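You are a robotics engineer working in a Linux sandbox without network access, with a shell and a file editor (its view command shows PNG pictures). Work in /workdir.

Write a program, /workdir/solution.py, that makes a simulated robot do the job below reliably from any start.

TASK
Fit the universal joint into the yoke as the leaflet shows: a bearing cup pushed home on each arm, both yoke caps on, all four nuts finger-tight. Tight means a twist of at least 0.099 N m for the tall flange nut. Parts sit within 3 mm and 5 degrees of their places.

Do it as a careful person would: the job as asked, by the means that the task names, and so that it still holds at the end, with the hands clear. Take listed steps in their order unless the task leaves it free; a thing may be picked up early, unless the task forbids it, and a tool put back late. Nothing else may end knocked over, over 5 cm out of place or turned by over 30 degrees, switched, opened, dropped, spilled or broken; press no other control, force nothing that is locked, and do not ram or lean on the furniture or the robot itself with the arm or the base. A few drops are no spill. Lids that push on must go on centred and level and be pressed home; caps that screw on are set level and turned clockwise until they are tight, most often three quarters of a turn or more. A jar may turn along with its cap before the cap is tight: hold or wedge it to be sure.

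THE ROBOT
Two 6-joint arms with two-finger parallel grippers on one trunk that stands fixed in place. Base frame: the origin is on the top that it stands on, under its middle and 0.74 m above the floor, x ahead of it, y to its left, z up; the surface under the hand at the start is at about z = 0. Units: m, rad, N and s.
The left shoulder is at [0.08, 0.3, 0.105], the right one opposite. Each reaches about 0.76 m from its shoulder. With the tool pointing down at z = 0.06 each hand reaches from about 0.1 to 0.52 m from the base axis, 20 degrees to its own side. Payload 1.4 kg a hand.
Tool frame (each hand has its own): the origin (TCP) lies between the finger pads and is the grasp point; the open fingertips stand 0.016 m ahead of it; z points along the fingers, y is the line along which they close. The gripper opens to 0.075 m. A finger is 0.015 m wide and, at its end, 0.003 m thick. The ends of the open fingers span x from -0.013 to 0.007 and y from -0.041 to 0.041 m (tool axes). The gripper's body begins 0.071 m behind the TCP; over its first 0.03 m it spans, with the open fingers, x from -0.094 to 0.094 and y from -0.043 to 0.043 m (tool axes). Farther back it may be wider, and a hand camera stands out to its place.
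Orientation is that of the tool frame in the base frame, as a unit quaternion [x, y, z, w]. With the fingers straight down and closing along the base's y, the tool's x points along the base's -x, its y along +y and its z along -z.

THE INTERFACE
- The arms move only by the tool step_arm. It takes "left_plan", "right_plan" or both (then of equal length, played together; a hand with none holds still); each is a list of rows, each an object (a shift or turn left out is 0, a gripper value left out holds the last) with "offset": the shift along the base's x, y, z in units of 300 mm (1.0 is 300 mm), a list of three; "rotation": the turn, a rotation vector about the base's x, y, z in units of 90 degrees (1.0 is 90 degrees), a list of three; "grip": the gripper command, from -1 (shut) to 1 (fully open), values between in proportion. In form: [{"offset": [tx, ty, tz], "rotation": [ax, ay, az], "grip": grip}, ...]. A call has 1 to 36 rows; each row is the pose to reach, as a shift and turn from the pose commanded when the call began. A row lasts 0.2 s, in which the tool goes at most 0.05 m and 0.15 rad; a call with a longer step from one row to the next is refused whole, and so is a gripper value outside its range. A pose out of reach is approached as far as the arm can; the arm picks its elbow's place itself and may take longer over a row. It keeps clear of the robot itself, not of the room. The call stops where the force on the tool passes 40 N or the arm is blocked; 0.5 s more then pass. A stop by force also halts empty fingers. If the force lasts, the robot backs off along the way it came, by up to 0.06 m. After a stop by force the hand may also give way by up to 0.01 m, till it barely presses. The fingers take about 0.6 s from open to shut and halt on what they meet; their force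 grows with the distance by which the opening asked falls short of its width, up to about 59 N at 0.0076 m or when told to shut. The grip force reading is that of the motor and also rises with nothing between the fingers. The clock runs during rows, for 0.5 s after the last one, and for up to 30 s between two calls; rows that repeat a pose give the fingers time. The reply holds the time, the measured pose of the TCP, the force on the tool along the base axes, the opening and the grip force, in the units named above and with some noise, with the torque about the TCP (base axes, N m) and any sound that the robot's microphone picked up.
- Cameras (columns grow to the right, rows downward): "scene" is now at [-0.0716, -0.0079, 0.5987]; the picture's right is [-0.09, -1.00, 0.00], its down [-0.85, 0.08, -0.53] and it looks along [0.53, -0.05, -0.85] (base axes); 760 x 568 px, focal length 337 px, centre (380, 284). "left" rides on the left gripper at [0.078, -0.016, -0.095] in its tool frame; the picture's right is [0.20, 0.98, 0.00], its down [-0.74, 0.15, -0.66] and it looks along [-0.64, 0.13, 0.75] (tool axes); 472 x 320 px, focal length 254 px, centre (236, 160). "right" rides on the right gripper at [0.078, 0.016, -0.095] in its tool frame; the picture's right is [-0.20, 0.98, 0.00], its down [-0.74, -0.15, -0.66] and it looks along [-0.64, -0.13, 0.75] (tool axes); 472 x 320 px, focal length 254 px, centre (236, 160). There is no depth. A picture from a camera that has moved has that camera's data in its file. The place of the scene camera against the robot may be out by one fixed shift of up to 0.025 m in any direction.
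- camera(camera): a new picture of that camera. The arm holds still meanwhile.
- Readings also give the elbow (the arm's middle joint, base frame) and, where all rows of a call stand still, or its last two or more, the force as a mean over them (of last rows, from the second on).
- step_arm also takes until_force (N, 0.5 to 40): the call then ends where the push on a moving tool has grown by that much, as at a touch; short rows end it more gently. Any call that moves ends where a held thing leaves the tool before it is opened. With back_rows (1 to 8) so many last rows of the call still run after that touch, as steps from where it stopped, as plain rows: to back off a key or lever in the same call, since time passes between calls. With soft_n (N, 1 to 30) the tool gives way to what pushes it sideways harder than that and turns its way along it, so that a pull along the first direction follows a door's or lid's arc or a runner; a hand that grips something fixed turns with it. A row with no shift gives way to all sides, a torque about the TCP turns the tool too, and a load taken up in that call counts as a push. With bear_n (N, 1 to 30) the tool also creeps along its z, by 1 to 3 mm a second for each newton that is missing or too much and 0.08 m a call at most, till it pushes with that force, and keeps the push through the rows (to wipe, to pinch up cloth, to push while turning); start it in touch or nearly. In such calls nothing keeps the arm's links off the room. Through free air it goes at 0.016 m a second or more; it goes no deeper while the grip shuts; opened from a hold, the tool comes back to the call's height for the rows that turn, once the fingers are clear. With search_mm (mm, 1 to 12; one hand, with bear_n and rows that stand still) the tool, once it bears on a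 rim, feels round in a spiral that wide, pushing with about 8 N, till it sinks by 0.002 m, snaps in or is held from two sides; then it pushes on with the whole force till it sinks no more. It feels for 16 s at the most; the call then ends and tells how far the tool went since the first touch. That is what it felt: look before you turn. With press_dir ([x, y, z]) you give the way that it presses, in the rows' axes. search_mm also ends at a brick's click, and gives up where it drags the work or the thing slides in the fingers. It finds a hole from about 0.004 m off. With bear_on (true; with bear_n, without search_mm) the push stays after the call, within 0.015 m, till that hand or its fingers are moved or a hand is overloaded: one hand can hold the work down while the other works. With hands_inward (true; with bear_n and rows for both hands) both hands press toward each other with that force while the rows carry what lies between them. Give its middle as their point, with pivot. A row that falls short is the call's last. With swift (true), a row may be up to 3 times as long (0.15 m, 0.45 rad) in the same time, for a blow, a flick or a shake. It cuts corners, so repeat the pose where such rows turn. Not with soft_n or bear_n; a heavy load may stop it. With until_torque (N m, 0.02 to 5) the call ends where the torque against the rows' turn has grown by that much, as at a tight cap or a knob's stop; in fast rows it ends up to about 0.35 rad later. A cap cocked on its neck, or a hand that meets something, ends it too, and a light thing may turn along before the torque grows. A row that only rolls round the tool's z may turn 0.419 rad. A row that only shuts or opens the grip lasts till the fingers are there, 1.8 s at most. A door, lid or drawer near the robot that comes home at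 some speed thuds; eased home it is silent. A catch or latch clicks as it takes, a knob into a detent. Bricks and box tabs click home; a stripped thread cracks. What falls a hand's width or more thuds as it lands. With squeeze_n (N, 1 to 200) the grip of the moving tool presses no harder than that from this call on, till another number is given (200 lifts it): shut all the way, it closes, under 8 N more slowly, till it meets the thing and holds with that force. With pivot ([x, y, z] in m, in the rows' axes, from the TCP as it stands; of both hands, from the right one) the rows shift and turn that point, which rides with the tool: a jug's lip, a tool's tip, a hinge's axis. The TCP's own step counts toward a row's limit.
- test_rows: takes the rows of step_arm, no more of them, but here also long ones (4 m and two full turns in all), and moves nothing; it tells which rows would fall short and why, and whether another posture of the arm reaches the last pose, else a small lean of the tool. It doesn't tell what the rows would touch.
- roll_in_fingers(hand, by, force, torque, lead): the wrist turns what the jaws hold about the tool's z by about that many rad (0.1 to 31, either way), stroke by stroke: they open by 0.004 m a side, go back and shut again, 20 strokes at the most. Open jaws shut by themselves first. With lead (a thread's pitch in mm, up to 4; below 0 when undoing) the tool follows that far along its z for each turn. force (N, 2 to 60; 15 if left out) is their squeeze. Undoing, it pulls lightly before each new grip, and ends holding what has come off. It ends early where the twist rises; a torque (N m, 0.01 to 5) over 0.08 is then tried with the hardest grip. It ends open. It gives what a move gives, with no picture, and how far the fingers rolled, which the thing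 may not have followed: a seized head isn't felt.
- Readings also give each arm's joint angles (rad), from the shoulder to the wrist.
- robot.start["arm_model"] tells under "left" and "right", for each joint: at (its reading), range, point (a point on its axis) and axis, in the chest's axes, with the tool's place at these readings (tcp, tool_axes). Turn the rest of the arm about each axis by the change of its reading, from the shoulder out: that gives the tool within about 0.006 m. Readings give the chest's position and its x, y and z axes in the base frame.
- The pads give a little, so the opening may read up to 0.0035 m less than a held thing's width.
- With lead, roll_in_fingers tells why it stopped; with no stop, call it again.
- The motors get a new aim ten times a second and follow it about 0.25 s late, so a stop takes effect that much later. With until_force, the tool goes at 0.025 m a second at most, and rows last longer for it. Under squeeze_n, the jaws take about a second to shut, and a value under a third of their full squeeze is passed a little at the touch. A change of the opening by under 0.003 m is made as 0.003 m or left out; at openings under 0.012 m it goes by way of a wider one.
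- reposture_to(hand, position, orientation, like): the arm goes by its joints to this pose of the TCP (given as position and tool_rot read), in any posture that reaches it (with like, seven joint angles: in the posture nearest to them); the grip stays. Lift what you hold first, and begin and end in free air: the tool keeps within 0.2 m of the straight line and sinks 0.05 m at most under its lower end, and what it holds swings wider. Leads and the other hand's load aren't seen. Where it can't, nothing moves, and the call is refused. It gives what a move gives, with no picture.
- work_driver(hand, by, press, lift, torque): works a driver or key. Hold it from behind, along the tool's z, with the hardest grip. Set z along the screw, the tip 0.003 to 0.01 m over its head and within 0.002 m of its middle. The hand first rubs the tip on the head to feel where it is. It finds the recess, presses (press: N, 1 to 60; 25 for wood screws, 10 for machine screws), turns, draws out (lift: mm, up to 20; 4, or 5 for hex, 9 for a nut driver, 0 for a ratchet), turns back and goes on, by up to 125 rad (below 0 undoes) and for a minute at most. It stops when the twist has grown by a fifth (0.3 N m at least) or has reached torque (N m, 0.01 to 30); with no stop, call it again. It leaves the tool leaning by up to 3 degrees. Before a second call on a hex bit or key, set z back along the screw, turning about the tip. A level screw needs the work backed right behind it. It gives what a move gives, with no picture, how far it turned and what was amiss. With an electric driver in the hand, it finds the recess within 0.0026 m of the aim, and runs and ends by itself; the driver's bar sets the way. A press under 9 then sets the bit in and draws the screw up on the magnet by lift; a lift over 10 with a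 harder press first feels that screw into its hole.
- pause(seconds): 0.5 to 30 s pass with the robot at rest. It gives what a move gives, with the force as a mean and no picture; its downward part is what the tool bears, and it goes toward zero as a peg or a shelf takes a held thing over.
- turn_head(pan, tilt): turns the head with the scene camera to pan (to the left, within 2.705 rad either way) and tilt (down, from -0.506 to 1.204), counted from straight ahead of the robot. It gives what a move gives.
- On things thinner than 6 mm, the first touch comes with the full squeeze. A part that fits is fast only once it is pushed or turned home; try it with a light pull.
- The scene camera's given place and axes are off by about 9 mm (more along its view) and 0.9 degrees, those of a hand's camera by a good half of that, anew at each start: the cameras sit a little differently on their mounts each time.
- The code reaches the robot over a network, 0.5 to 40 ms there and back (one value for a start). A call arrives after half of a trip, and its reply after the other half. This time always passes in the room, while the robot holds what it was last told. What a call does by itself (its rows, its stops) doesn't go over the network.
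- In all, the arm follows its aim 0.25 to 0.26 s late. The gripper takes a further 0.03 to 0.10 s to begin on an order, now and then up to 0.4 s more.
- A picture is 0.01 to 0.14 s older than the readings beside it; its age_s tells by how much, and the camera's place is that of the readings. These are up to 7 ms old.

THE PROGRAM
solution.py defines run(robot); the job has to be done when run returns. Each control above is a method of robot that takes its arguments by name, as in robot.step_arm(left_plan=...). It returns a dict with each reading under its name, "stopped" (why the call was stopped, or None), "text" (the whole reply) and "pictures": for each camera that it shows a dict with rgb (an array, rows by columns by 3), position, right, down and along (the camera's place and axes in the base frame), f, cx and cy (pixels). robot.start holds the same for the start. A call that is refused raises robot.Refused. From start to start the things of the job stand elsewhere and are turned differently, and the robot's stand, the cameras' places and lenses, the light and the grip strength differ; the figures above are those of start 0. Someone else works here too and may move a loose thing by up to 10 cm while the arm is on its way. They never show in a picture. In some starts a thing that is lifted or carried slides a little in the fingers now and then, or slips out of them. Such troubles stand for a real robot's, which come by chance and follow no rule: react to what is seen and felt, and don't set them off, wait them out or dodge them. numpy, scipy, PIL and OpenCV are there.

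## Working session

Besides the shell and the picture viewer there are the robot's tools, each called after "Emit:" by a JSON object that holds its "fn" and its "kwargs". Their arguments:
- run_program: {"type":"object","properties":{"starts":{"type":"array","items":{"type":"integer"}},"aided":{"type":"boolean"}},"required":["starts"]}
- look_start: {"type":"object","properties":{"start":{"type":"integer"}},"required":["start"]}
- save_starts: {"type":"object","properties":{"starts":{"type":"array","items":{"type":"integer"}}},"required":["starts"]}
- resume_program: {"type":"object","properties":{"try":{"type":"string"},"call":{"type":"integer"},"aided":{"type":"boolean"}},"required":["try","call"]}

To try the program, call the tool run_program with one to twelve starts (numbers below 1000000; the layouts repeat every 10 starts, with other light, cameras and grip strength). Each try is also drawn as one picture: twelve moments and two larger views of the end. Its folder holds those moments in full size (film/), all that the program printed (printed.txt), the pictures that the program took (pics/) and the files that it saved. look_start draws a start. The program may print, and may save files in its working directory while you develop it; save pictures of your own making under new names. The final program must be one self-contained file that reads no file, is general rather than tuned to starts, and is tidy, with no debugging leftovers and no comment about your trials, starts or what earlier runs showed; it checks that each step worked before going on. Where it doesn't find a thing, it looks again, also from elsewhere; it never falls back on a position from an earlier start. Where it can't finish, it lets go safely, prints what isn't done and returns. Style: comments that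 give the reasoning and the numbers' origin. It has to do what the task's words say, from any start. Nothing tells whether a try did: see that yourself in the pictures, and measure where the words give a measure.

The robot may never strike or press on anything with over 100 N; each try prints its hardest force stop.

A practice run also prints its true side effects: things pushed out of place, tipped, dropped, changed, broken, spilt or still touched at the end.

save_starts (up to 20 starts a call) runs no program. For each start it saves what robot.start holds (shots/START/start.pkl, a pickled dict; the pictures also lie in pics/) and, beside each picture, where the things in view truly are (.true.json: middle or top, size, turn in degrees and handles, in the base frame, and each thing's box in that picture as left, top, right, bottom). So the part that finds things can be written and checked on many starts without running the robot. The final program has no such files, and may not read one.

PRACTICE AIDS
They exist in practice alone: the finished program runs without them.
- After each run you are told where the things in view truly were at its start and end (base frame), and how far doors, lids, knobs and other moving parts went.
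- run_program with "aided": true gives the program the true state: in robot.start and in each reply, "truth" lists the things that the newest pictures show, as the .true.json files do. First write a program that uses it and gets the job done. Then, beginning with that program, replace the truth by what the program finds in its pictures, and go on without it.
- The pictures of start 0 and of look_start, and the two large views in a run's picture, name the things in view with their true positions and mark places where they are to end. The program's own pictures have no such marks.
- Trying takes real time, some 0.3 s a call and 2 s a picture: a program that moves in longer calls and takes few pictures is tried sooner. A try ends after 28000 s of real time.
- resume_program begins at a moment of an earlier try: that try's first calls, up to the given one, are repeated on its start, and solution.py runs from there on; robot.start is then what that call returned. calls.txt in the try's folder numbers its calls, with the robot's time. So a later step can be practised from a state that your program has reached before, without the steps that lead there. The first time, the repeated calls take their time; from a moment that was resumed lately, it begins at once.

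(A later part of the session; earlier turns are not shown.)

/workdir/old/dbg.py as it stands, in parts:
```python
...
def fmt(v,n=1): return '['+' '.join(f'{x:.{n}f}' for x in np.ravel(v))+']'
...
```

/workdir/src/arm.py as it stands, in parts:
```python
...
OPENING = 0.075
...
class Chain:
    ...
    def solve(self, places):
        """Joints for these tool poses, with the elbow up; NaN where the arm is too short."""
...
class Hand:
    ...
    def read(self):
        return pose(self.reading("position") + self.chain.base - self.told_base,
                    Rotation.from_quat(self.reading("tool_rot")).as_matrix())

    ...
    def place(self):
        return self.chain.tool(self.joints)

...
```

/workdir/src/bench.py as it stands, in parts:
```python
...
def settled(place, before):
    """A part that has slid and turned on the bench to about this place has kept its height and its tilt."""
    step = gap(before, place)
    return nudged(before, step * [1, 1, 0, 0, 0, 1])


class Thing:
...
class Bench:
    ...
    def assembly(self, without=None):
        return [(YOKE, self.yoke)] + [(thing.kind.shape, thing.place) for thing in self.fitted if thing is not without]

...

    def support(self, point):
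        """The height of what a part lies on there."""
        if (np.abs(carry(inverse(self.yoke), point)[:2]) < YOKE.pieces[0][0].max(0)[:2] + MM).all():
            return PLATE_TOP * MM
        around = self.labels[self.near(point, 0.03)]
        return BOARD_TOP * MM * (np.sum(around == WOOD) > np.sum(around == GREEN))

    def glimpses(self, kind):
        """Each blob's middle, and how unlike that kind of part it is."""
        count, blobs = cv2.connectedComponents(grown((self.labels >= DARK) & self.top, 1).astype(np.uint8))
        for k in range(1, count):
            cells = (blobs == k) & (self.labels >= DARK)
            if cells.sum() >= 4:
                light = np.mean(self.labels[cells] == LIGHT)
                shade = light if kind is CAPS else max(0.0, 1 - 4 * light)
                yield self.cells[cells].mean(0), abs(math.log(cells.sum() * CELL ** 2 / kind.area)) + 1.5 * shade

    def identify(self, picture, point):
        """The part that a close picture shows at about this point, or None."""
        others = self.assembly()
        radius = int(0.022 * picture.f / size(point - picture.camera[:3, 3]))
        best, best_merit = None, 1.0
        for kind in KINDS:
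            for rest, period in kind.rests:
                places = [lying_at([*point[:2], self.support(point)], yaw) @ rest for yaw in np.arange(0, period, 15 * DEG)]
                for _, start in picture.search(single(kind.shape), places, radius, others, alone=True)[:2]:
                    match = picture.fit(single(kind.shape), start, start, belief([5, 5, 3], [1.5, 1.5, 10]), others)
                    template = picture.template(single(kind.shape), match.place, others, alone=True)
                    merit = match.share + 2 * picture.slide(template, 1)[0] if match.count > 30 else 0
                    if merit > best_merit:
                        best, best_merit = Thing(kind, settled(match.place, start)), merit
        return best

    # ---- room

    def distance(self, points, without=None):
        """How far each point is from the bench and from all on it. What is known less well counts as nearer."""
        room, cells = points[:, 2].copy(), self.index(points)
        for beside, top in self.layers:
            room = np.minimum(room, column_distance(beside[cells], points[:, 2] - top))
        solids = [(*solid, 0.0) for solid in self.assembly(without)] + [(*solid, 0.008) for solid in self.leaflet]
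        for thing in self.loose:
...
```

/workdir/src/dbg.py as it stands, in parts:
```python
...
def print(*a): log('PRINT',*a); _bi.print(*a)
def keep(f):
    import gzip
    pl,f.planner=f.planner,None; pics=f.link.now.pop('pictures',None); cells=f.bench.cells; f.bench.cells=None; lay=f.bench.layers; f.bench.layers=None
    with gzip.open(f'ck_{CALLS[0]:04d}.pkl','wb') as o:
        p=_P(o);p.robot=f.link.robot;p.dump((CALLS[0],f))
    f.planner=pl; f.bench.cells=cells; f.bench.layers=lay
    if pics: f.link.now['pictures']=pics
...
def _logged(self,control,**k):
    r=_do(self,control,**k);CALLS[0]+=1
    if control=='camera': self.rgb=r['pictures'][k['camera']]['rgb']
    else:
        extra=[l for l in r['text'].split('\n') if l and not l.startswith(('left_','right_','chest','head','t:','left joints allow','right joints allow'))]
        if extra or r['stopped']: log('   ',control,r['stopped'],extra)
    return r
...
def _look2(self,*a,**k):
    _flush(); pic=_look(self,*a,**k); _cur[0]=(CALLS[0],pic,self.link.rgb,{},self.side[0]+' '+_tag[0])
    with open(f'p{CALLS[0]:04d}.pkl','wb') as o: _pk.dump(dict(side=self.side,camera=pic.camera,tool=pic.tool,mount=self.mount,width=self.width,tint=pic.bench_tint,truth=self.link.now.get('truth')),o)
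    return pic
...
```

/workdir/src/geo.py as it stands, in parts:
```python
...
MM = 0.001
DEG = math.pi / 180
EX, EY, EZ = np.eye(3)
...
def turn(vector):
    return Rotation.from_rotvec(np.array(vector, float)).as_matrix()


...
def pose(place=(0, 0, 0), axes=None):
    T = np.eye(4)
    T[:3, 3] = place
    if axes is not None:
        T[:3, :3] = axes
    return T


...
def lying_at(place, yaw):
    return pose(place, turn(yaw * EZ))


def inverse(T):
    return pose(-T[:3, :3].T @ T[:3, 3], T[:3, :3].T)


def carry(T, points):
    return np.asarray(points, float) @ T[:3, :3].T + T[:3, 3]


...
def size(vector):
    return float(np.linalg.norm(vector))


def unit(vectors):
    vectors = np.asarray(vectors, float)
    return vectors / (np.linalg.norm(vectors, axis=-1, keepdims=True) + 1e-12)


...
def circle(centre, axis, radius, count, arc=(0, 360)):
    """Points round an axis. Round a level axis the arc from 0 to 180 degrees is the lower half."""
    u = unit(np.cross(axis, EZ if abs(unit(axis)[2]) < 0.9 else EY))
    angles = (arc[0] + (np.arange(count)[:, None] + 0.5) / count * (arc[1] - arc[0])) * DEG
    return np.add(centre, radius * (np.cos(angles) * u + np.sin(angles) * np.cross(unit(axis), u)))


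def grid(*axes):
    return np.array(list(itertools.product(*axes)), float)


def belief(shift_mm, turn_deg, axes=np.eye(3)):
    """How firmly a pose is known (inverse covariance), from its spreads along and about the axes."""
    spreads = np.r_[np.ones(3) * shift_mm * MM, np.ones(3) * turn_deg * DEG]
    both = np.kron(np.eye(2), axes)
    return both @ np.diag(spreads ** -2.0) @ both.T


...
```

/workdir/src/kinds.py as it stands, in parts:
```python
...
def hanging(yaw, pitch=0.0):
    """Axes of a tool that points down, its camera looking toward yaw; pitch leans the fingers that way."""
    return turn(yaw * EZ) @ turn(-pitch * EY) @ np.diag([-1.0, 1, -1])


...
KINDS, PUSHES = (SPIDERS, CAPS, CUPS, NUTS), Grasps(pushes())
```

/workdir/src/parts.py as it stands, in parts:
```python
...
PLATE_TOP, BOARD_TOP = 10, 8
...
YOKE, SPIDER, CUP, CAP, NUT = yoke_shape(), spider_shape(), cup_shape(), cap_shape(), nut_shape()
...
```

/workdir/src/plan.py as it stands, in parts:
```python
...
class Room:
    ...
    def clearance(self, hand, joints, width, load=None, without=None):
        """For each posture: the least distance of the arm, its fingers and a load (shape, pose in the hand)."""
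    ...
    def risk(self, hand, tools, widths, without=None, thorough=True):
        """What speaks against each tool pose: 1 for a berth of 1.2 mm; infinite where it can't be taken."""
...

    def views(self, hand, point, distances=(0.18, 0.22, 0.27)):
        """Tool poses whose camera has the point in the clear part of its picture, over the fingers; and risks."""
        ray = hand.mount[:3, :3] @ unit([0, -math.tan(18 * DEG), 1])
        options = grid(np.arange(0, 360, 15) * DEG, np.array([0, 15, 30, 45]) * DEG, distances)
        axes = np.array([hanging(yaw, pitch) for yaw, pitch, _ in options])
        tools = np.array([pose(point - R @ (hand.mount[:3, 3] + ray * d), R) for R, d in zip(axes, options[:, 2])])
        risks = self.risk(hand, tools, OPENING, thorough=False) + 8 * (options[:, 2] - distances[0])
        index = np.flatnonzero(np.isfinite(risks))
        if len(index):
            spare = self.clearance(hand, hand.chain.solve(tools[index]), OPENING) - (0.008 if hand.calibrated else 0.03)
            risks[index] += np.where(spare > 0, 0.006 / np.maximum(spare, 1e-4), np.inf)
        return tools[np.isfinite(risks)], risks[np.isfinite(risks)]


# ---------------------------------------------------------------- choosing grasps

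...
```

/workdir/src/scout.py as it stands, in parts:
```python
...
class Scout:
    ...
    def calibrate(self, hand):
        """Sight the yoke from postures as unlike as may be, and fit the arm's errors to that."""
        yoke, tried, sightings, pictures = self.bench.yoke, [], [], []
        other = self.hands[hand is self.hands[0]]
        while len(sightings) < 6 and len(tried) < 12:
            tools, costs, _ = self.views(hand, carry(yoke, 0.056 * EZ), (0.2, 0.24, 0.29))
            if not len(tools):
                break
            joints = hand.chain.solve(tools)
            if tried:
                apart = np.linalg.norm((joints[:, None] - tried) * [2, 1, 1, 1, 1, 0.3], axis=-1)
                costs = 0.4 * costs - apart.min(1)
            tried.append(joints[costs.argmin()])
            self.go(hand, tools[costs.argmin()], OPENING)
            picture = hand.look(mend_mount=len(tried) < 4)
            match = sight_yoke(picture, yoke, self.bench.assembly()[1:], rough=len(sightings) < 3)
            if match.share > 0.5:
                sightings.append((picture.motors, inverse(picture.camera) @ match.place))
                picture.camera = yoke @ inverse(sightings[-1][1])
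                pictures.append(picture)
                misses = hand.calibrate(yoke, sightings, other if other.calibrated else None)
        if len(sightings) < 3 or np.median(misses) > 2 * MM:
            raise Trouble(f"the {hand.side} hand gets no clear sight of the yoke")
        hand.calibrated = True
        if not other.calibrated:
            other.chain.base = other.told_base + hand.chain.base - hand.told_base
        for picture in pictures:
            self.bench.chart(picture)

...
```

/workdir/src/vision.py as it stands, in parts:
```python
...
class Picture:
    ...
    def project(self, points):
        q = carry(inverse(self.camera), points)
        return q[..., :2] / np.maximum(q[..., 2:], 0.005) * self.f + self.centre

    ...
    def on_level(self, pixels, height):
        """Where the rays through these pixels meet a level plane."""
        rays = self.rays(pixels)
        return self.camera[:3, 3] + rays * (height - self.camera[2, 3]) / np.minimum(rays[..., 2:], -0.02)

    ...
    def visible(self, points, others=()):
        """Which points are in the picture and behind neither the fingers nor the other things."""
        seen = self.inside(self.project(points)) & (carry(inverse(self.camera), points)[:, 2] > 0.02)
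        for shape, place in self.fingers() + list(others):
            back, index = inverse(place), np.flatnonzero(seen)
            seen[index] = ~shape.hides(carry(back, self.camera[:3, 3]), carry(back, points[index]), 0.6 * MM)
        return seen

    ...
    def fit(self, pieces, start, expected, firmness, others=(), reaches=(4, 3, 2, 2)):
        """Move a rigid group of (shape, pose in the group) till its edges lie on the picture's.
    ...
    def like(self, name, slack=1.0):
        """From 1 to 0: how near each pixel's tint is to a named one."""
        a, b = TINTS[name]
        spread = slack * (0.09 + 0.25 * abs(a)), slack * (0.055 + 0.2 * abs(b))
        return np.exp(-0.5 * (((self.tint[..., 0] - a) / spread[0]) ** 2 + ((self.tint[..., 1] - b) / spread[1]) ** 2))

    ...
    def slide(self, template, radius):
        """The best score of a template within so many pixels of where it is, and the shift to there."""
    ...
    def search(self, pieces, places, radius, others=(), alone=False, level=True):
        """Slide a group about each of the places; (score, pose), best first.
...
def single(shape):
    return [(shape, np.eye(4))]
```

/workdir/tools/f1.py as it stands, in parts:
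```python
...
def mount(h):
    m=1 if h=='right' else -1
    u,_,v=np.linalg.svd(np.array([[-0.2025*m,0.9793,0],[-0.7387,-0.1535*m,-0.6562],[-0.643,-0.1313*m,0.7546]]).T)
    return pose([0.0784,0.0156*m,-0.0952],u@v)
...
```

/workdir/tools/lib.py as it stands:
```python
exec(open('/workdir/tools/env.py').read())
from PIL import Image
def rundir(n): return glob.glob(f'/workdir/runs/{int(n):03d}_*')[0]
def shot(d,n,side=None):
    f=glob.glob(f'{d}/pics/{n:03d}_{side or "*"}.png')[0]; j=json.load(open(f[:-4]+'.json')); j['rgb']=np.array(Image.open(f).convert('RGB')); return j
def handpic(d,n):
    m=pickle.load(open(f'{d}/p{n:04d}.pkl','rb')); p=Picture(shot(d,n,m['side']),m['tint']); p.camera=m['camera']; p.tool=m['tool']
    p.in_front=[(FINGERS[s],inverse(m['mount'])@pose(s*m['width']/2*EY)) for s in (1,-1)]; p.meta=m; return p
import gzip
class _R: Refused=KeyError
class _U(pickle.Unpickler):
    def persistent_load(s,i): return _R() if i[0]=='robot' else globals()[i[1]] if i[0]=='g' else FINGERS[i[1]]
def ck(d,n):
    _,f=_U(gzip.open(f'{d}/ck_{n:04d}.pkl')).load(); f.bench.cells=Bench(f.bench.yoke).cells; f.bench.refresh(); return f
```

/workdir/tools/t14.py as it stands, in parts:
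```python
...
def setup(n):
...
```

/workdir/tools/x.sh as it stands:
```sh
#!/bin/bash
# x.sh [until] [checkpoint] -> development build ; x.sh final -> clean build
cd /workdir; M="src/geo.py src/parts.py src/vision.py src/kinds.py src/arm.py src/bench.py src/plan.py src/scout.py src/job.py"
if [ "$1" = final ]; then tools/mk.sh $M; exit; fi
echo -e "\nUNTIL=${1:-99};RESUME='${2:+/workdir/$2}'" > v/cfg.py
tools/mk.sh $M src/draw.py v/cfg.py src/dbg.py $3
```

View /workdir/v/a.png

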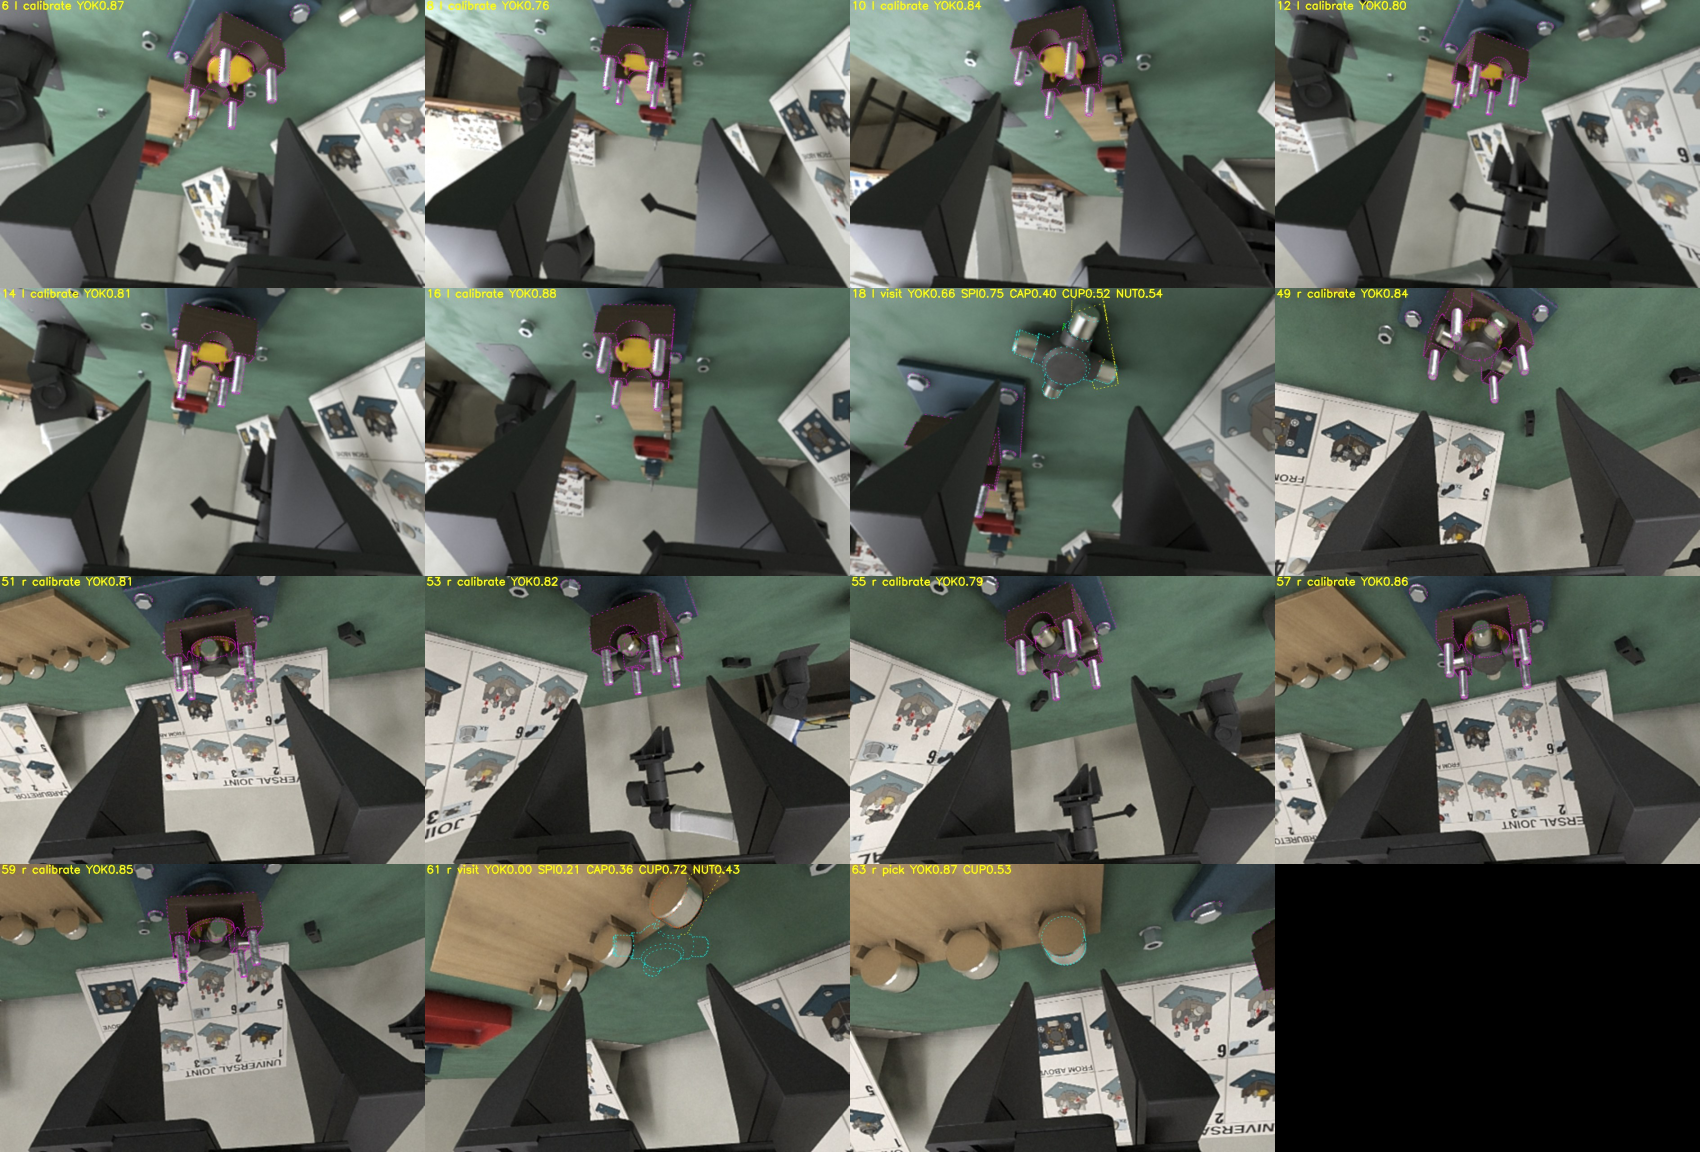

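```bash
cd /workdir; python3 - <<'E'
import re
def sub(f,a,b,n=1):
    s=open(f).read(); assert s.count(a)>=1,(f,a); open(f,'w').write(s.replace(a,b) if n==0 else s.replace(a,b,n))
s=open('src/bench.py').read()
i=s.index('    def support(self, point):'); j=s.index('    def glimpses(self, kind):')
s=s[:i]+'''    def footing(self, picture, shape, place):
        """A part's pose moved along the line of sight to the height of what shows round its foot."""
        ray, lowest = (place - picture.camera)[:3, 3], carry(place, shape.corners)[:, 2].min()
        moved = {top: pose(ray * (top * MM - lowest) / ray[2]) @ place for top in (0, BOARD_TOP, PLATE_TOP)}
        if (np.abs((inverse(self.yoke) @ moved[PLATE_TOP])[:2, 3]) < YOKE.pieces[0][0].max(0)[:2] + MM).all():
            return moved[PLATE_TOP]
        ring = circle([*moved[BOARD_TOP][:2, 3], BOARD_TOP * MM], EZ, shape.reach + MM, 48)
        x, y = picture.project(ring[picture.visible(ring, self.assembly() + [(shape, moved[BOARD_TOP])])]).astype(int).T
        return moved[BOARD_TOP if picture.like("wood")[y, x].sum() > picture.like("green")[y, x].sum() else 0]

'''+s[j:]
a=s.index('    def identify(self, picture, point):'); b=s.index('    # ---- room')
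s=s[:a]+'''    def identify(self, picture, point):
        """The part that a close picture shows at about this point, or None."""
        others, pixel = self.assembly(), picture.project(point)
        radius = int(0.022 * picture.f / size(point - picture.camera[:3, 3]))
        best, best_merit = None, 1.0
        for kind in KINDS:
            pieces = single(kind.shape)
            for rest, period in kind.rests:
                foot = picture.on_level(pixel, rest[2, 3] + 0.004) - rest[2, 3] * EZ     # between bench and board
                places = [lying_at(foot, yaw) @ rest for yaw in np.arange(0, period, 15 * DEG)]
                for _, start in picture.search(pieces, places, radius, others, alone=True)[:2]:
                    start = self.footing(picture, kind.shape, start)
                    match = picture.fit(pieces, start, start, belief([5, 5, 1], [1.5, 1.5, 10]), others)
                    template = picture.template(pieces, match.place, others, alone=True)
                    merit = match.share + 2 * picture.slide(template, 1)[0] if match.count > 30 else 0
                    if merit > best_merit:
                        best, best_merit = Thing(kind, settled(match.place, start)), merit
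        return best

'''+s[b:]
open('src/bench.py','w').write(s)
s=open('src/plan.py').read()
a=s.index('    def views(self, hand, point'); b=s.index('# ---------------------------------------------------------------- choosing grasps')
s=s[:a]+'''    def views(self, hand, point, distances=(0.17, 0.21, 0.26)):
        """Tool poses whose camera has the point in the clear part of its picture, over the fingers; and costs.

        Near and steep views are best: in a flat one, things hide each other and seem to lie farther off.
        """
        ray = hand.mount[:3, :3] @ unit([0, -math.tan(16 * DEG), 1])
        options = grid(np.arange(0, 360, 20) * DEG, np.arange(-15, 46, 15) * DEG, np.arange(-40, 41, 20) * DEG, distances)
        axes = np.array([hanging(yaw, pitch) @ turn(lean * EX) for yaw, pitch, lean, _ in options])
        tools = np.array([pose(point - R @ (hand.mount[:3, 3] + ray * d), R) for R, d in zip(axes, options[:, 3])])
        costs = self.risk(hand, tools, OPENING, thorough=False) + 8 * (options[:, 3] - distances[0]) + 4 * (1 + (axes @ ray)[:, 2]) ** 2
        index = np.flatnonzero(np.isfinite(costs))
        if len(index):
            spare = self.clearance(hand, hand.chain.solve(tools[index]), OPENING) - (0.008 if hand.calibrated else 0.03)
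            costs[index] += np.where(spare > 0, 0.006 / np.maximum(spare, 1e-4), np.inf)
        return tools[np.isfinite(costs)], costs[np.isfinite(costs)]


'''+s[b:]
open('src/plan.py','w').write(s)
sub('src/scout.py','carry(yoke, 0.056 * EZ), (0.2, 0.24, 0.29))','carry(yoke, 0.04 * EZ), (0.22, 0.26, 0.3))')
sub('src/dbg.py',"truth=self.link.now.get('truth')),o)","truth=self.link.now.get('truth'),motors=pic.motors,shot={**self.link.shot,'rgb':cv2.imencode('.png',self.link.rgb)[1]}),o)")
sub('src/dbg.py',"self.rgb=r['pictures'][k['camera']]['rgb']","self.shot=dict(r['pictures'][k['camera']]); self.rgb=self.shot['rgb']")
sub('src/dbg.py',"pl,f.planner=f.planner,None;","f.link.rgb=f.link.shot=None; pl,f.planner=f.planner,None;")
sub('tools/lib.py',"p=Picture(shot(d,n,m['side']),m['tint']);","m['shot']['rgb']=cv2.imdecode(m['shot']['rgb'],1); p=Picture(m['shot'],m['tint']); p.rgb=m['shot']['rgb']; p.motors=m['motors'];")
E
cat > tools/t15.py <<'E'
exec(open('/workdir/tools/t14.py').read().split("if __name__")[0])
for n in eval(sys.argv[1]):
  f=setup(n); b=f.bench; print('== start',n)
  for h in f.hands:
    h.calibrated=False
    t=time.time(); tools,costs,eyes=f.views(h,carry(b.yoke,0.04*EZ),(0.22,0.26,0.3)); q=h.chain.solve(tools); tried=[]
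    print(h.side,len(tools),f'{time.time()-t:.1f}s')
    if not len(tools): continue
    for k in range(6):
        c=costs if not tried else 0.4*costs-np.linalg.norm((q[:,None]-tried)*[2,1,1,1,1,.3],axis=-1).min(1)
        i=c.argmin(); tried.append(q[i]); r=eyes[i]-carry(b.yoke,0.04*EZ)
        print('   ',fmt(q[i]/DEG,0),f'cost {costs[i]:.1f} d={size(r):.2f} zenith {math.acos(unit(r)[2])/DEG:.0f}')
    h.calibrated=True
  for t in b.loose:
    o=[]
    for h in f.hands:
        tools,costs,eyes=f.views(h,t.place[:3,3])
        if len(tools): i=costs.argmin(); r=eyes[i]-t.place[:3,3]; o.append(f'{h.side[0]} {costs[i]:.1f} d={size(r):.2f} z{math.acos(unit(r)[2])/DEG:.0f}')
    print(t.kind.name,fmt(t.place[:3,3]*1e3,0),o)
E
python3 tools/t15.py '(9,3)'
```

```text
== start 9
right 181 0.2s
    [10 -24 118 72 -20 75] cost 5.3 d=0.26 zenith 16
    [89 -16 126 76 42 -14] cost 6.4 d=0.26 zenith 44
    [45 -30 120 71 5 -76] cost 5.6 d=0.26 zenith 35
    [63 8 100 81 23 -18] cost 5.5 d=0.22 zenith 26
    [28 -56 147 49 -1 89] cost 5.6 d=0.22 zenith 41
    [-13 -7 117 80 -42 9] cost 5.4 d=0.26 zenith 34
left 246 0.2s
    [-41 18 90 52 38 -54] cost 5.3 d=0.26 zenith 34
    [-84 6 106 38 -32 70] cost 5.8 d=0.26 zenith 43
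    [-65 33 51 81 -1 -5] cost 5.7 d=0.26 zenith 40
    [-61 -6 120 24 4 -108] cost 5.8 d=0.26 zenith 34
    [-61 -5 117 28 5 97] cost 6.0 d=0.26 zenith 50
    [-39 42 52 84 42 -26] cost 5.8 d=0.26 zenith 34
spider [337 -49 12] ['r 1.2 d=0.17 z28', 'l 1.3 d=0.17 z40']
cup [285 -300 22] ['r 1.1 d=0.17 z25', 'l 4.2 d=0.26 z59']
cup [289 -356 22] ['r 1.1 d=0.17 z25']
cup [294 -412 22] ['r 1.1 d=0.17 z25']
cap [389 40 10] ['r 1.3 d=0.17 z40', 'l 1.2 d=0.17 z28']
cap [162 165 10] ['r 1.5 d=0.17 z16', 'l 1.1 d=0.17 z17']
nut [179 -212 7] ['r 1.5 d=0.21 z25', 'l 2.0 d=0.21 z17']
nut [112 -175 7] ['r 1.3 d=0.17 z11', 'l 1.4 d=0.17 z28']
nut [332 -232 7] ['r 1.0 d=0.17 z25', 'l 2.0 d=0.21 z34']
== start 3
right 48 0.1s
    [-7 -19 124 77 -25 35] cost 5.5 d=0.22 zenith 17
    [75 -30 130 75 24 -49] cost 6.1 d=0.22 zenith 25
    [27 -43 123 79 -1 87] cost 5.7 d=0.26 zenith 28
    [45 -44 124 80 5 -76] cost 6.1 d=0.26 zenith 34
    [8 -35 129 71 -13 49] cost 5.5 d=0.22 zenith 28
    [22 -31 116 82 -9 -37] cost 5.9 d=0.26 zenith 40
left 121 0.2s
    [-51 18 92 43 34 -65] cost 5.5 d=0.26 zenith 34
    [-85 5 110 27 -21 88] cost 6.0 d=0.26 zenith 43
    [-65 30 52 80 8 113] cost 6.6 d=0.30 zenith 35
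    [-48 40 57 73 41 -37] cost 5.5 d=0.26 zenith 34
    [-69 23 71 61 2 -47] cost 6.1 d=0.26 zenith 42
    [-67 8 111 22 2 -88] cost 6.1 d=0.22 zenith 42
spider [177 -341 12] ['r 1.2 d=0.17 z10']
cup [355 -302 22] ['r 1.0 d=0.17 z25']
cup [394 -342 22] ['r 1.0 d=0.17 z25']
cup [433 -382 22] ['r 1.1 d=0.17 z28']
cup [472 -422 22] ['r 1.1 d=0.17 z28']
cap [298 -70 10] ['r 1.1 d=0.17 z25', 'l 1.4 d=0.17 z40']
cap [20 165 10] ['r 1.4 d=0.17 z17', 'l 1.4 d=0.17 z17']
nut [294 -435 7] ['r 1.1 d=0.17 z25']
nut [202 -39 7] ['r 1.1 d=0.17 z25', 'l 1.3 d=0.17 z29']
nut [383 -163 7] ['r 1.0 d=0.17 z25', 'l 1.7 d=0.17 z29']
nut [532 -300 7] ['r 1.1 d=0.17 z40']
```

```bash
cd /workdir; tools/x.sh 5; wc -l solution.py
```

```text
2242 solution.py
```

Emit:
{"fn": "run_program", "kwargs": {"starts": [9,4], "aided": true}}

```text
start 9: the program ran to its end; ended at 946 s after 670 calls; force stops 0; side effects: none; picture: runs/031_start9/film.png
truly, at the start (base frame, m): new joint spider middle [0.357, -0.038, 0.012], turned 80.0 degrees; bearing cup middle [0.305, -0.289, 0.022], turned -86.0 degrees; bearing cup middle [0.309, -0.345, 0.022], turned -86.0 degrees; bearing cup middle [0.314, -0.401, 0.022], turned -86.0 degrees; yoke cap middle [0.409, 0.051, 0.01], turned 40.0 degrees; yoke cap middle [0.182, 0.176, 0.01], turned 135.0 degrees; tall flange nut middle [0.199, -0.201, 0.007], turned -51.0 degrees; tall flange nut middle [0.132, -0.164, 0.007], turned 67.0 degrees; tall flange nut middle [0.352, -0.221, 0.007], turned -88.0 degrees; joint parts board middle [0.28, -0.376, 0.008], turned -86.0 degrees; universal joint leaflet middle [0.589, -0.161, 0.133], turned -83.0 degrees; scrap tray middle [0.275, -0.61, 0.015], turned -90.0 degrees
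truly, at the end (base frame, m): new joint spider middle [0.275, -0.145, 0.066], turned -1.0 degrees; bearing cup middle [0.381, -0.143, 0.009], turned -97.0 degrees; bearing cup middle [0.272, -0.192, 0.019], turned -67.0 degrees; bearing cup middle [0.314, -0.402, 0.022], turned -88.0 degrees; bearing cup middle [0.165, -0.131, 0.009], turned -116.0 degrees; yoke cap middle [0.409, 0.051, 0.01], turned 40.0 degrees; yoke cap middle [0.182, 0.176, 0.01], turned 135.0 degrees; tall flange nut middle [0.199, -0.201, 0.007], turned -51.0 degrees; tall flange nut middle [0.132, -0.164, 0.007], turned 67.0 degrees; tall flange nut middle [0.352, -0.221, 0.007], turned -88.0 degrees; joint parts board middle [0.281, -0.375, 0.008], turned -88.0 degrees; universal joint leaflet middle [0.589, -0.161, 0.133], turned -83.0 degrees; scrap tray middle [0.275, -0.61, 0.015], turned -90.0 degrees
d.
Working on the cup of the first saddle: the fingers did not close on the cup as they should.
Working on the cup of the first saddle: the fingers did not close on the cup as they should.
Working on the cup of the second saddle: the fingers did not close on the cup as they should.
Working on the cup of the second saddle: the cup is no longer where it was.
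Working on the cup of the second saddle: the cup of the second saddle does not go in.
Working on the cup of the second saddle: the cup of the second saddle does not go in.
Working on the cup of the second saddle: the cup of the second saddle does not go in.
Working on the cup of the second saddle: the cup of the second saddle does not go in.
Working on the cup of the second saddle: the cup is no longer where it was.
Working on the cup of the second saddle: the cup is no longer where it was.
Working on the cup of the second saddle: there is no clear way.
Working on the cup of the second saddle: there is no clear way.
Working on the cup of the second saddle: there is no clear way.
Working on the cup of the second saddle: there is no clear way.
Working on the cup of the second free arm: the cup of the second free arm does not go home.
Working on the cup of the second free arm: the cup of the second free arm does not go home.
Working on the cup of the second free arm: the cup of the second free arm does not go home.
Working on the cup of the second free arm: the cup of the second free arm does not go home.
Working on the cup of the second free arm: the cup of the second free arm does not go home.
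Working on the cup of the second free arm: the cup of the second free arm does not go home.
Working on the cup of the second free arm: the cup of the second free arm does not go home.
Working on the cup of the second free arm: the cup of the second free arm does not go home.
Working on the cup of the second free arm: the cup of the second free arm does not go home.
Working on the cup of the second free arm: the cup of the second free arm does not go home.
Working on the cup of the second free arm: the cup of the second free arm does not go home.
Working on the cup of the second free arm: the cup of the second free arm does not go home.
Working on the cup of the second free arm: the cup of the second free arm does not go home.
Stopped: the cup of the second free arm does not go home.
Not done: the cup of the second free arm, the first cap, the second cap, the first nut, the second nut, the third nut, the fourth nut.

start 4: the program ran to its end; ended at 911 s after 549 calls; force stops 0; side effects: none; picture: runs/031_start4/film.png
truly, at the start (base frame, m): new joint spider middle [0.175, 0.176, 0.012], turned -137.0 degrees; bearing cup middle [0.263, -0.201, 0.022], turned -90.0 degrees; bearing cup middle [0.263, -0.257, 0.022], turned -90.0 degrees; bearing cup middle [0.263, -0.313, 0.022], turned -90.0 degrees; bearing cup middle [0.262, -0.369, 0.022], turned -90.0 degrees; yoke cap middle [0.222, 0.08, 0.01], turned 173.0 degrees; yoke cap middle [0.413, 0.262, 0.01], turned -24.0 degrees; tall flange nut middle [0.142, -0.447, 0.007], turned -141.0 degrees; tall flange nut middle [0.365, -0.203, 0.007], turned 70.0 degrees; tall flange nut middle [0.389, -0.002, 0.007], turned 126.0 degrees; tall flange nut middle [0.161, -0.052, 0.007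], turned 172.0 degrees; joint parts board middle [0.231, -0.285, 0.008], turned -90.0 degrees; universal joint leaflet middle [0.535, -0.06, 0.133], turned -90.0 degrees; scrap tray middle [0.275, -0.51, 0.015], turned -90.0 degrees; brown float middle [0.325, -0.64, 0.01], turned -90.0 degrees; new float middle [0.235, -0.64, 0.01], turned -90.0 degrees
truly, at the end (base frame, m): new joint spider middle [0.275, -0.046, 0.066], turned 180.0 degrees; bearing cup middle [0.275, -0.012, 0.066], turned -180.0 degrees; bearing cup middle [0.425, -0.224, 0.013], turned 144.0 degrees; bearing cup middle [0.242, -0.046, 0.066], turned -91.0 degrees; bearing cup middle [0.263, -0.367, 0.022], turned -90.0 degrees; yoke cap middle [0.222, 0.08, 0.01], turned 173.0 degrees; yoke cap middle [0.413, 0.262, 0.01], turned -24.0 degrees; tall flange nut middle [0.142, -0.447, 0.007], turned -141.0 degrees; tall flange nut middle [0.365, -0.203, 0.007], turned 70.0 degrees; tall flange nut middle [0.389, -0.002, 0.007], turned 126.0 degrees; tall flange nut middle [0.149, -0.051, 0.007], turned 147.0 degrees; joint parts board middle [0.231, -0.283, 0.008], turned -90.0 degrees; universal joint leaflet middle [0.535, -0.06, 0.133], turned -90.0 degrees; scrap tray middle [0.275, -0.51, 0.015], turned -90.0 degrees; new float middle [0.235, -0.64, 0.01], turned -90.0 degrees
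Working on the cup of the first saddle: out of reach.
Working on the cup of the first saddle: out of reach.
Working on the cup of the first saddle: out of reach.
Working on the cup of the first saddle: out of reach.
Working on the cup of the first saddle: the cup of the first saddle does not go in.
Working on the cup of the second saddle: the fingers met something.
Working on the cup of the second saddle: out of reach.
Working on the cup of the second saddle: stopped in row 17 (left hand): the held thing left the tool; the commanded pose is now the measured one.
Working on the cup of the second saddle: the cup has slipped out of the fingers.
Working on the cup of the second saddle: a straight move is out of reach.
Working on the cup of the second free arm: there is no way to take the cup.
Working on the cup of the second free arm: the cup is no longer where it was.
Working on the cup of the second free arm: the cup has slipped out of the fingers.
Stopped: enough.
Not done: the first cap, the second cap, the first nut, the second nut, the third nut, the fourth nut.
```

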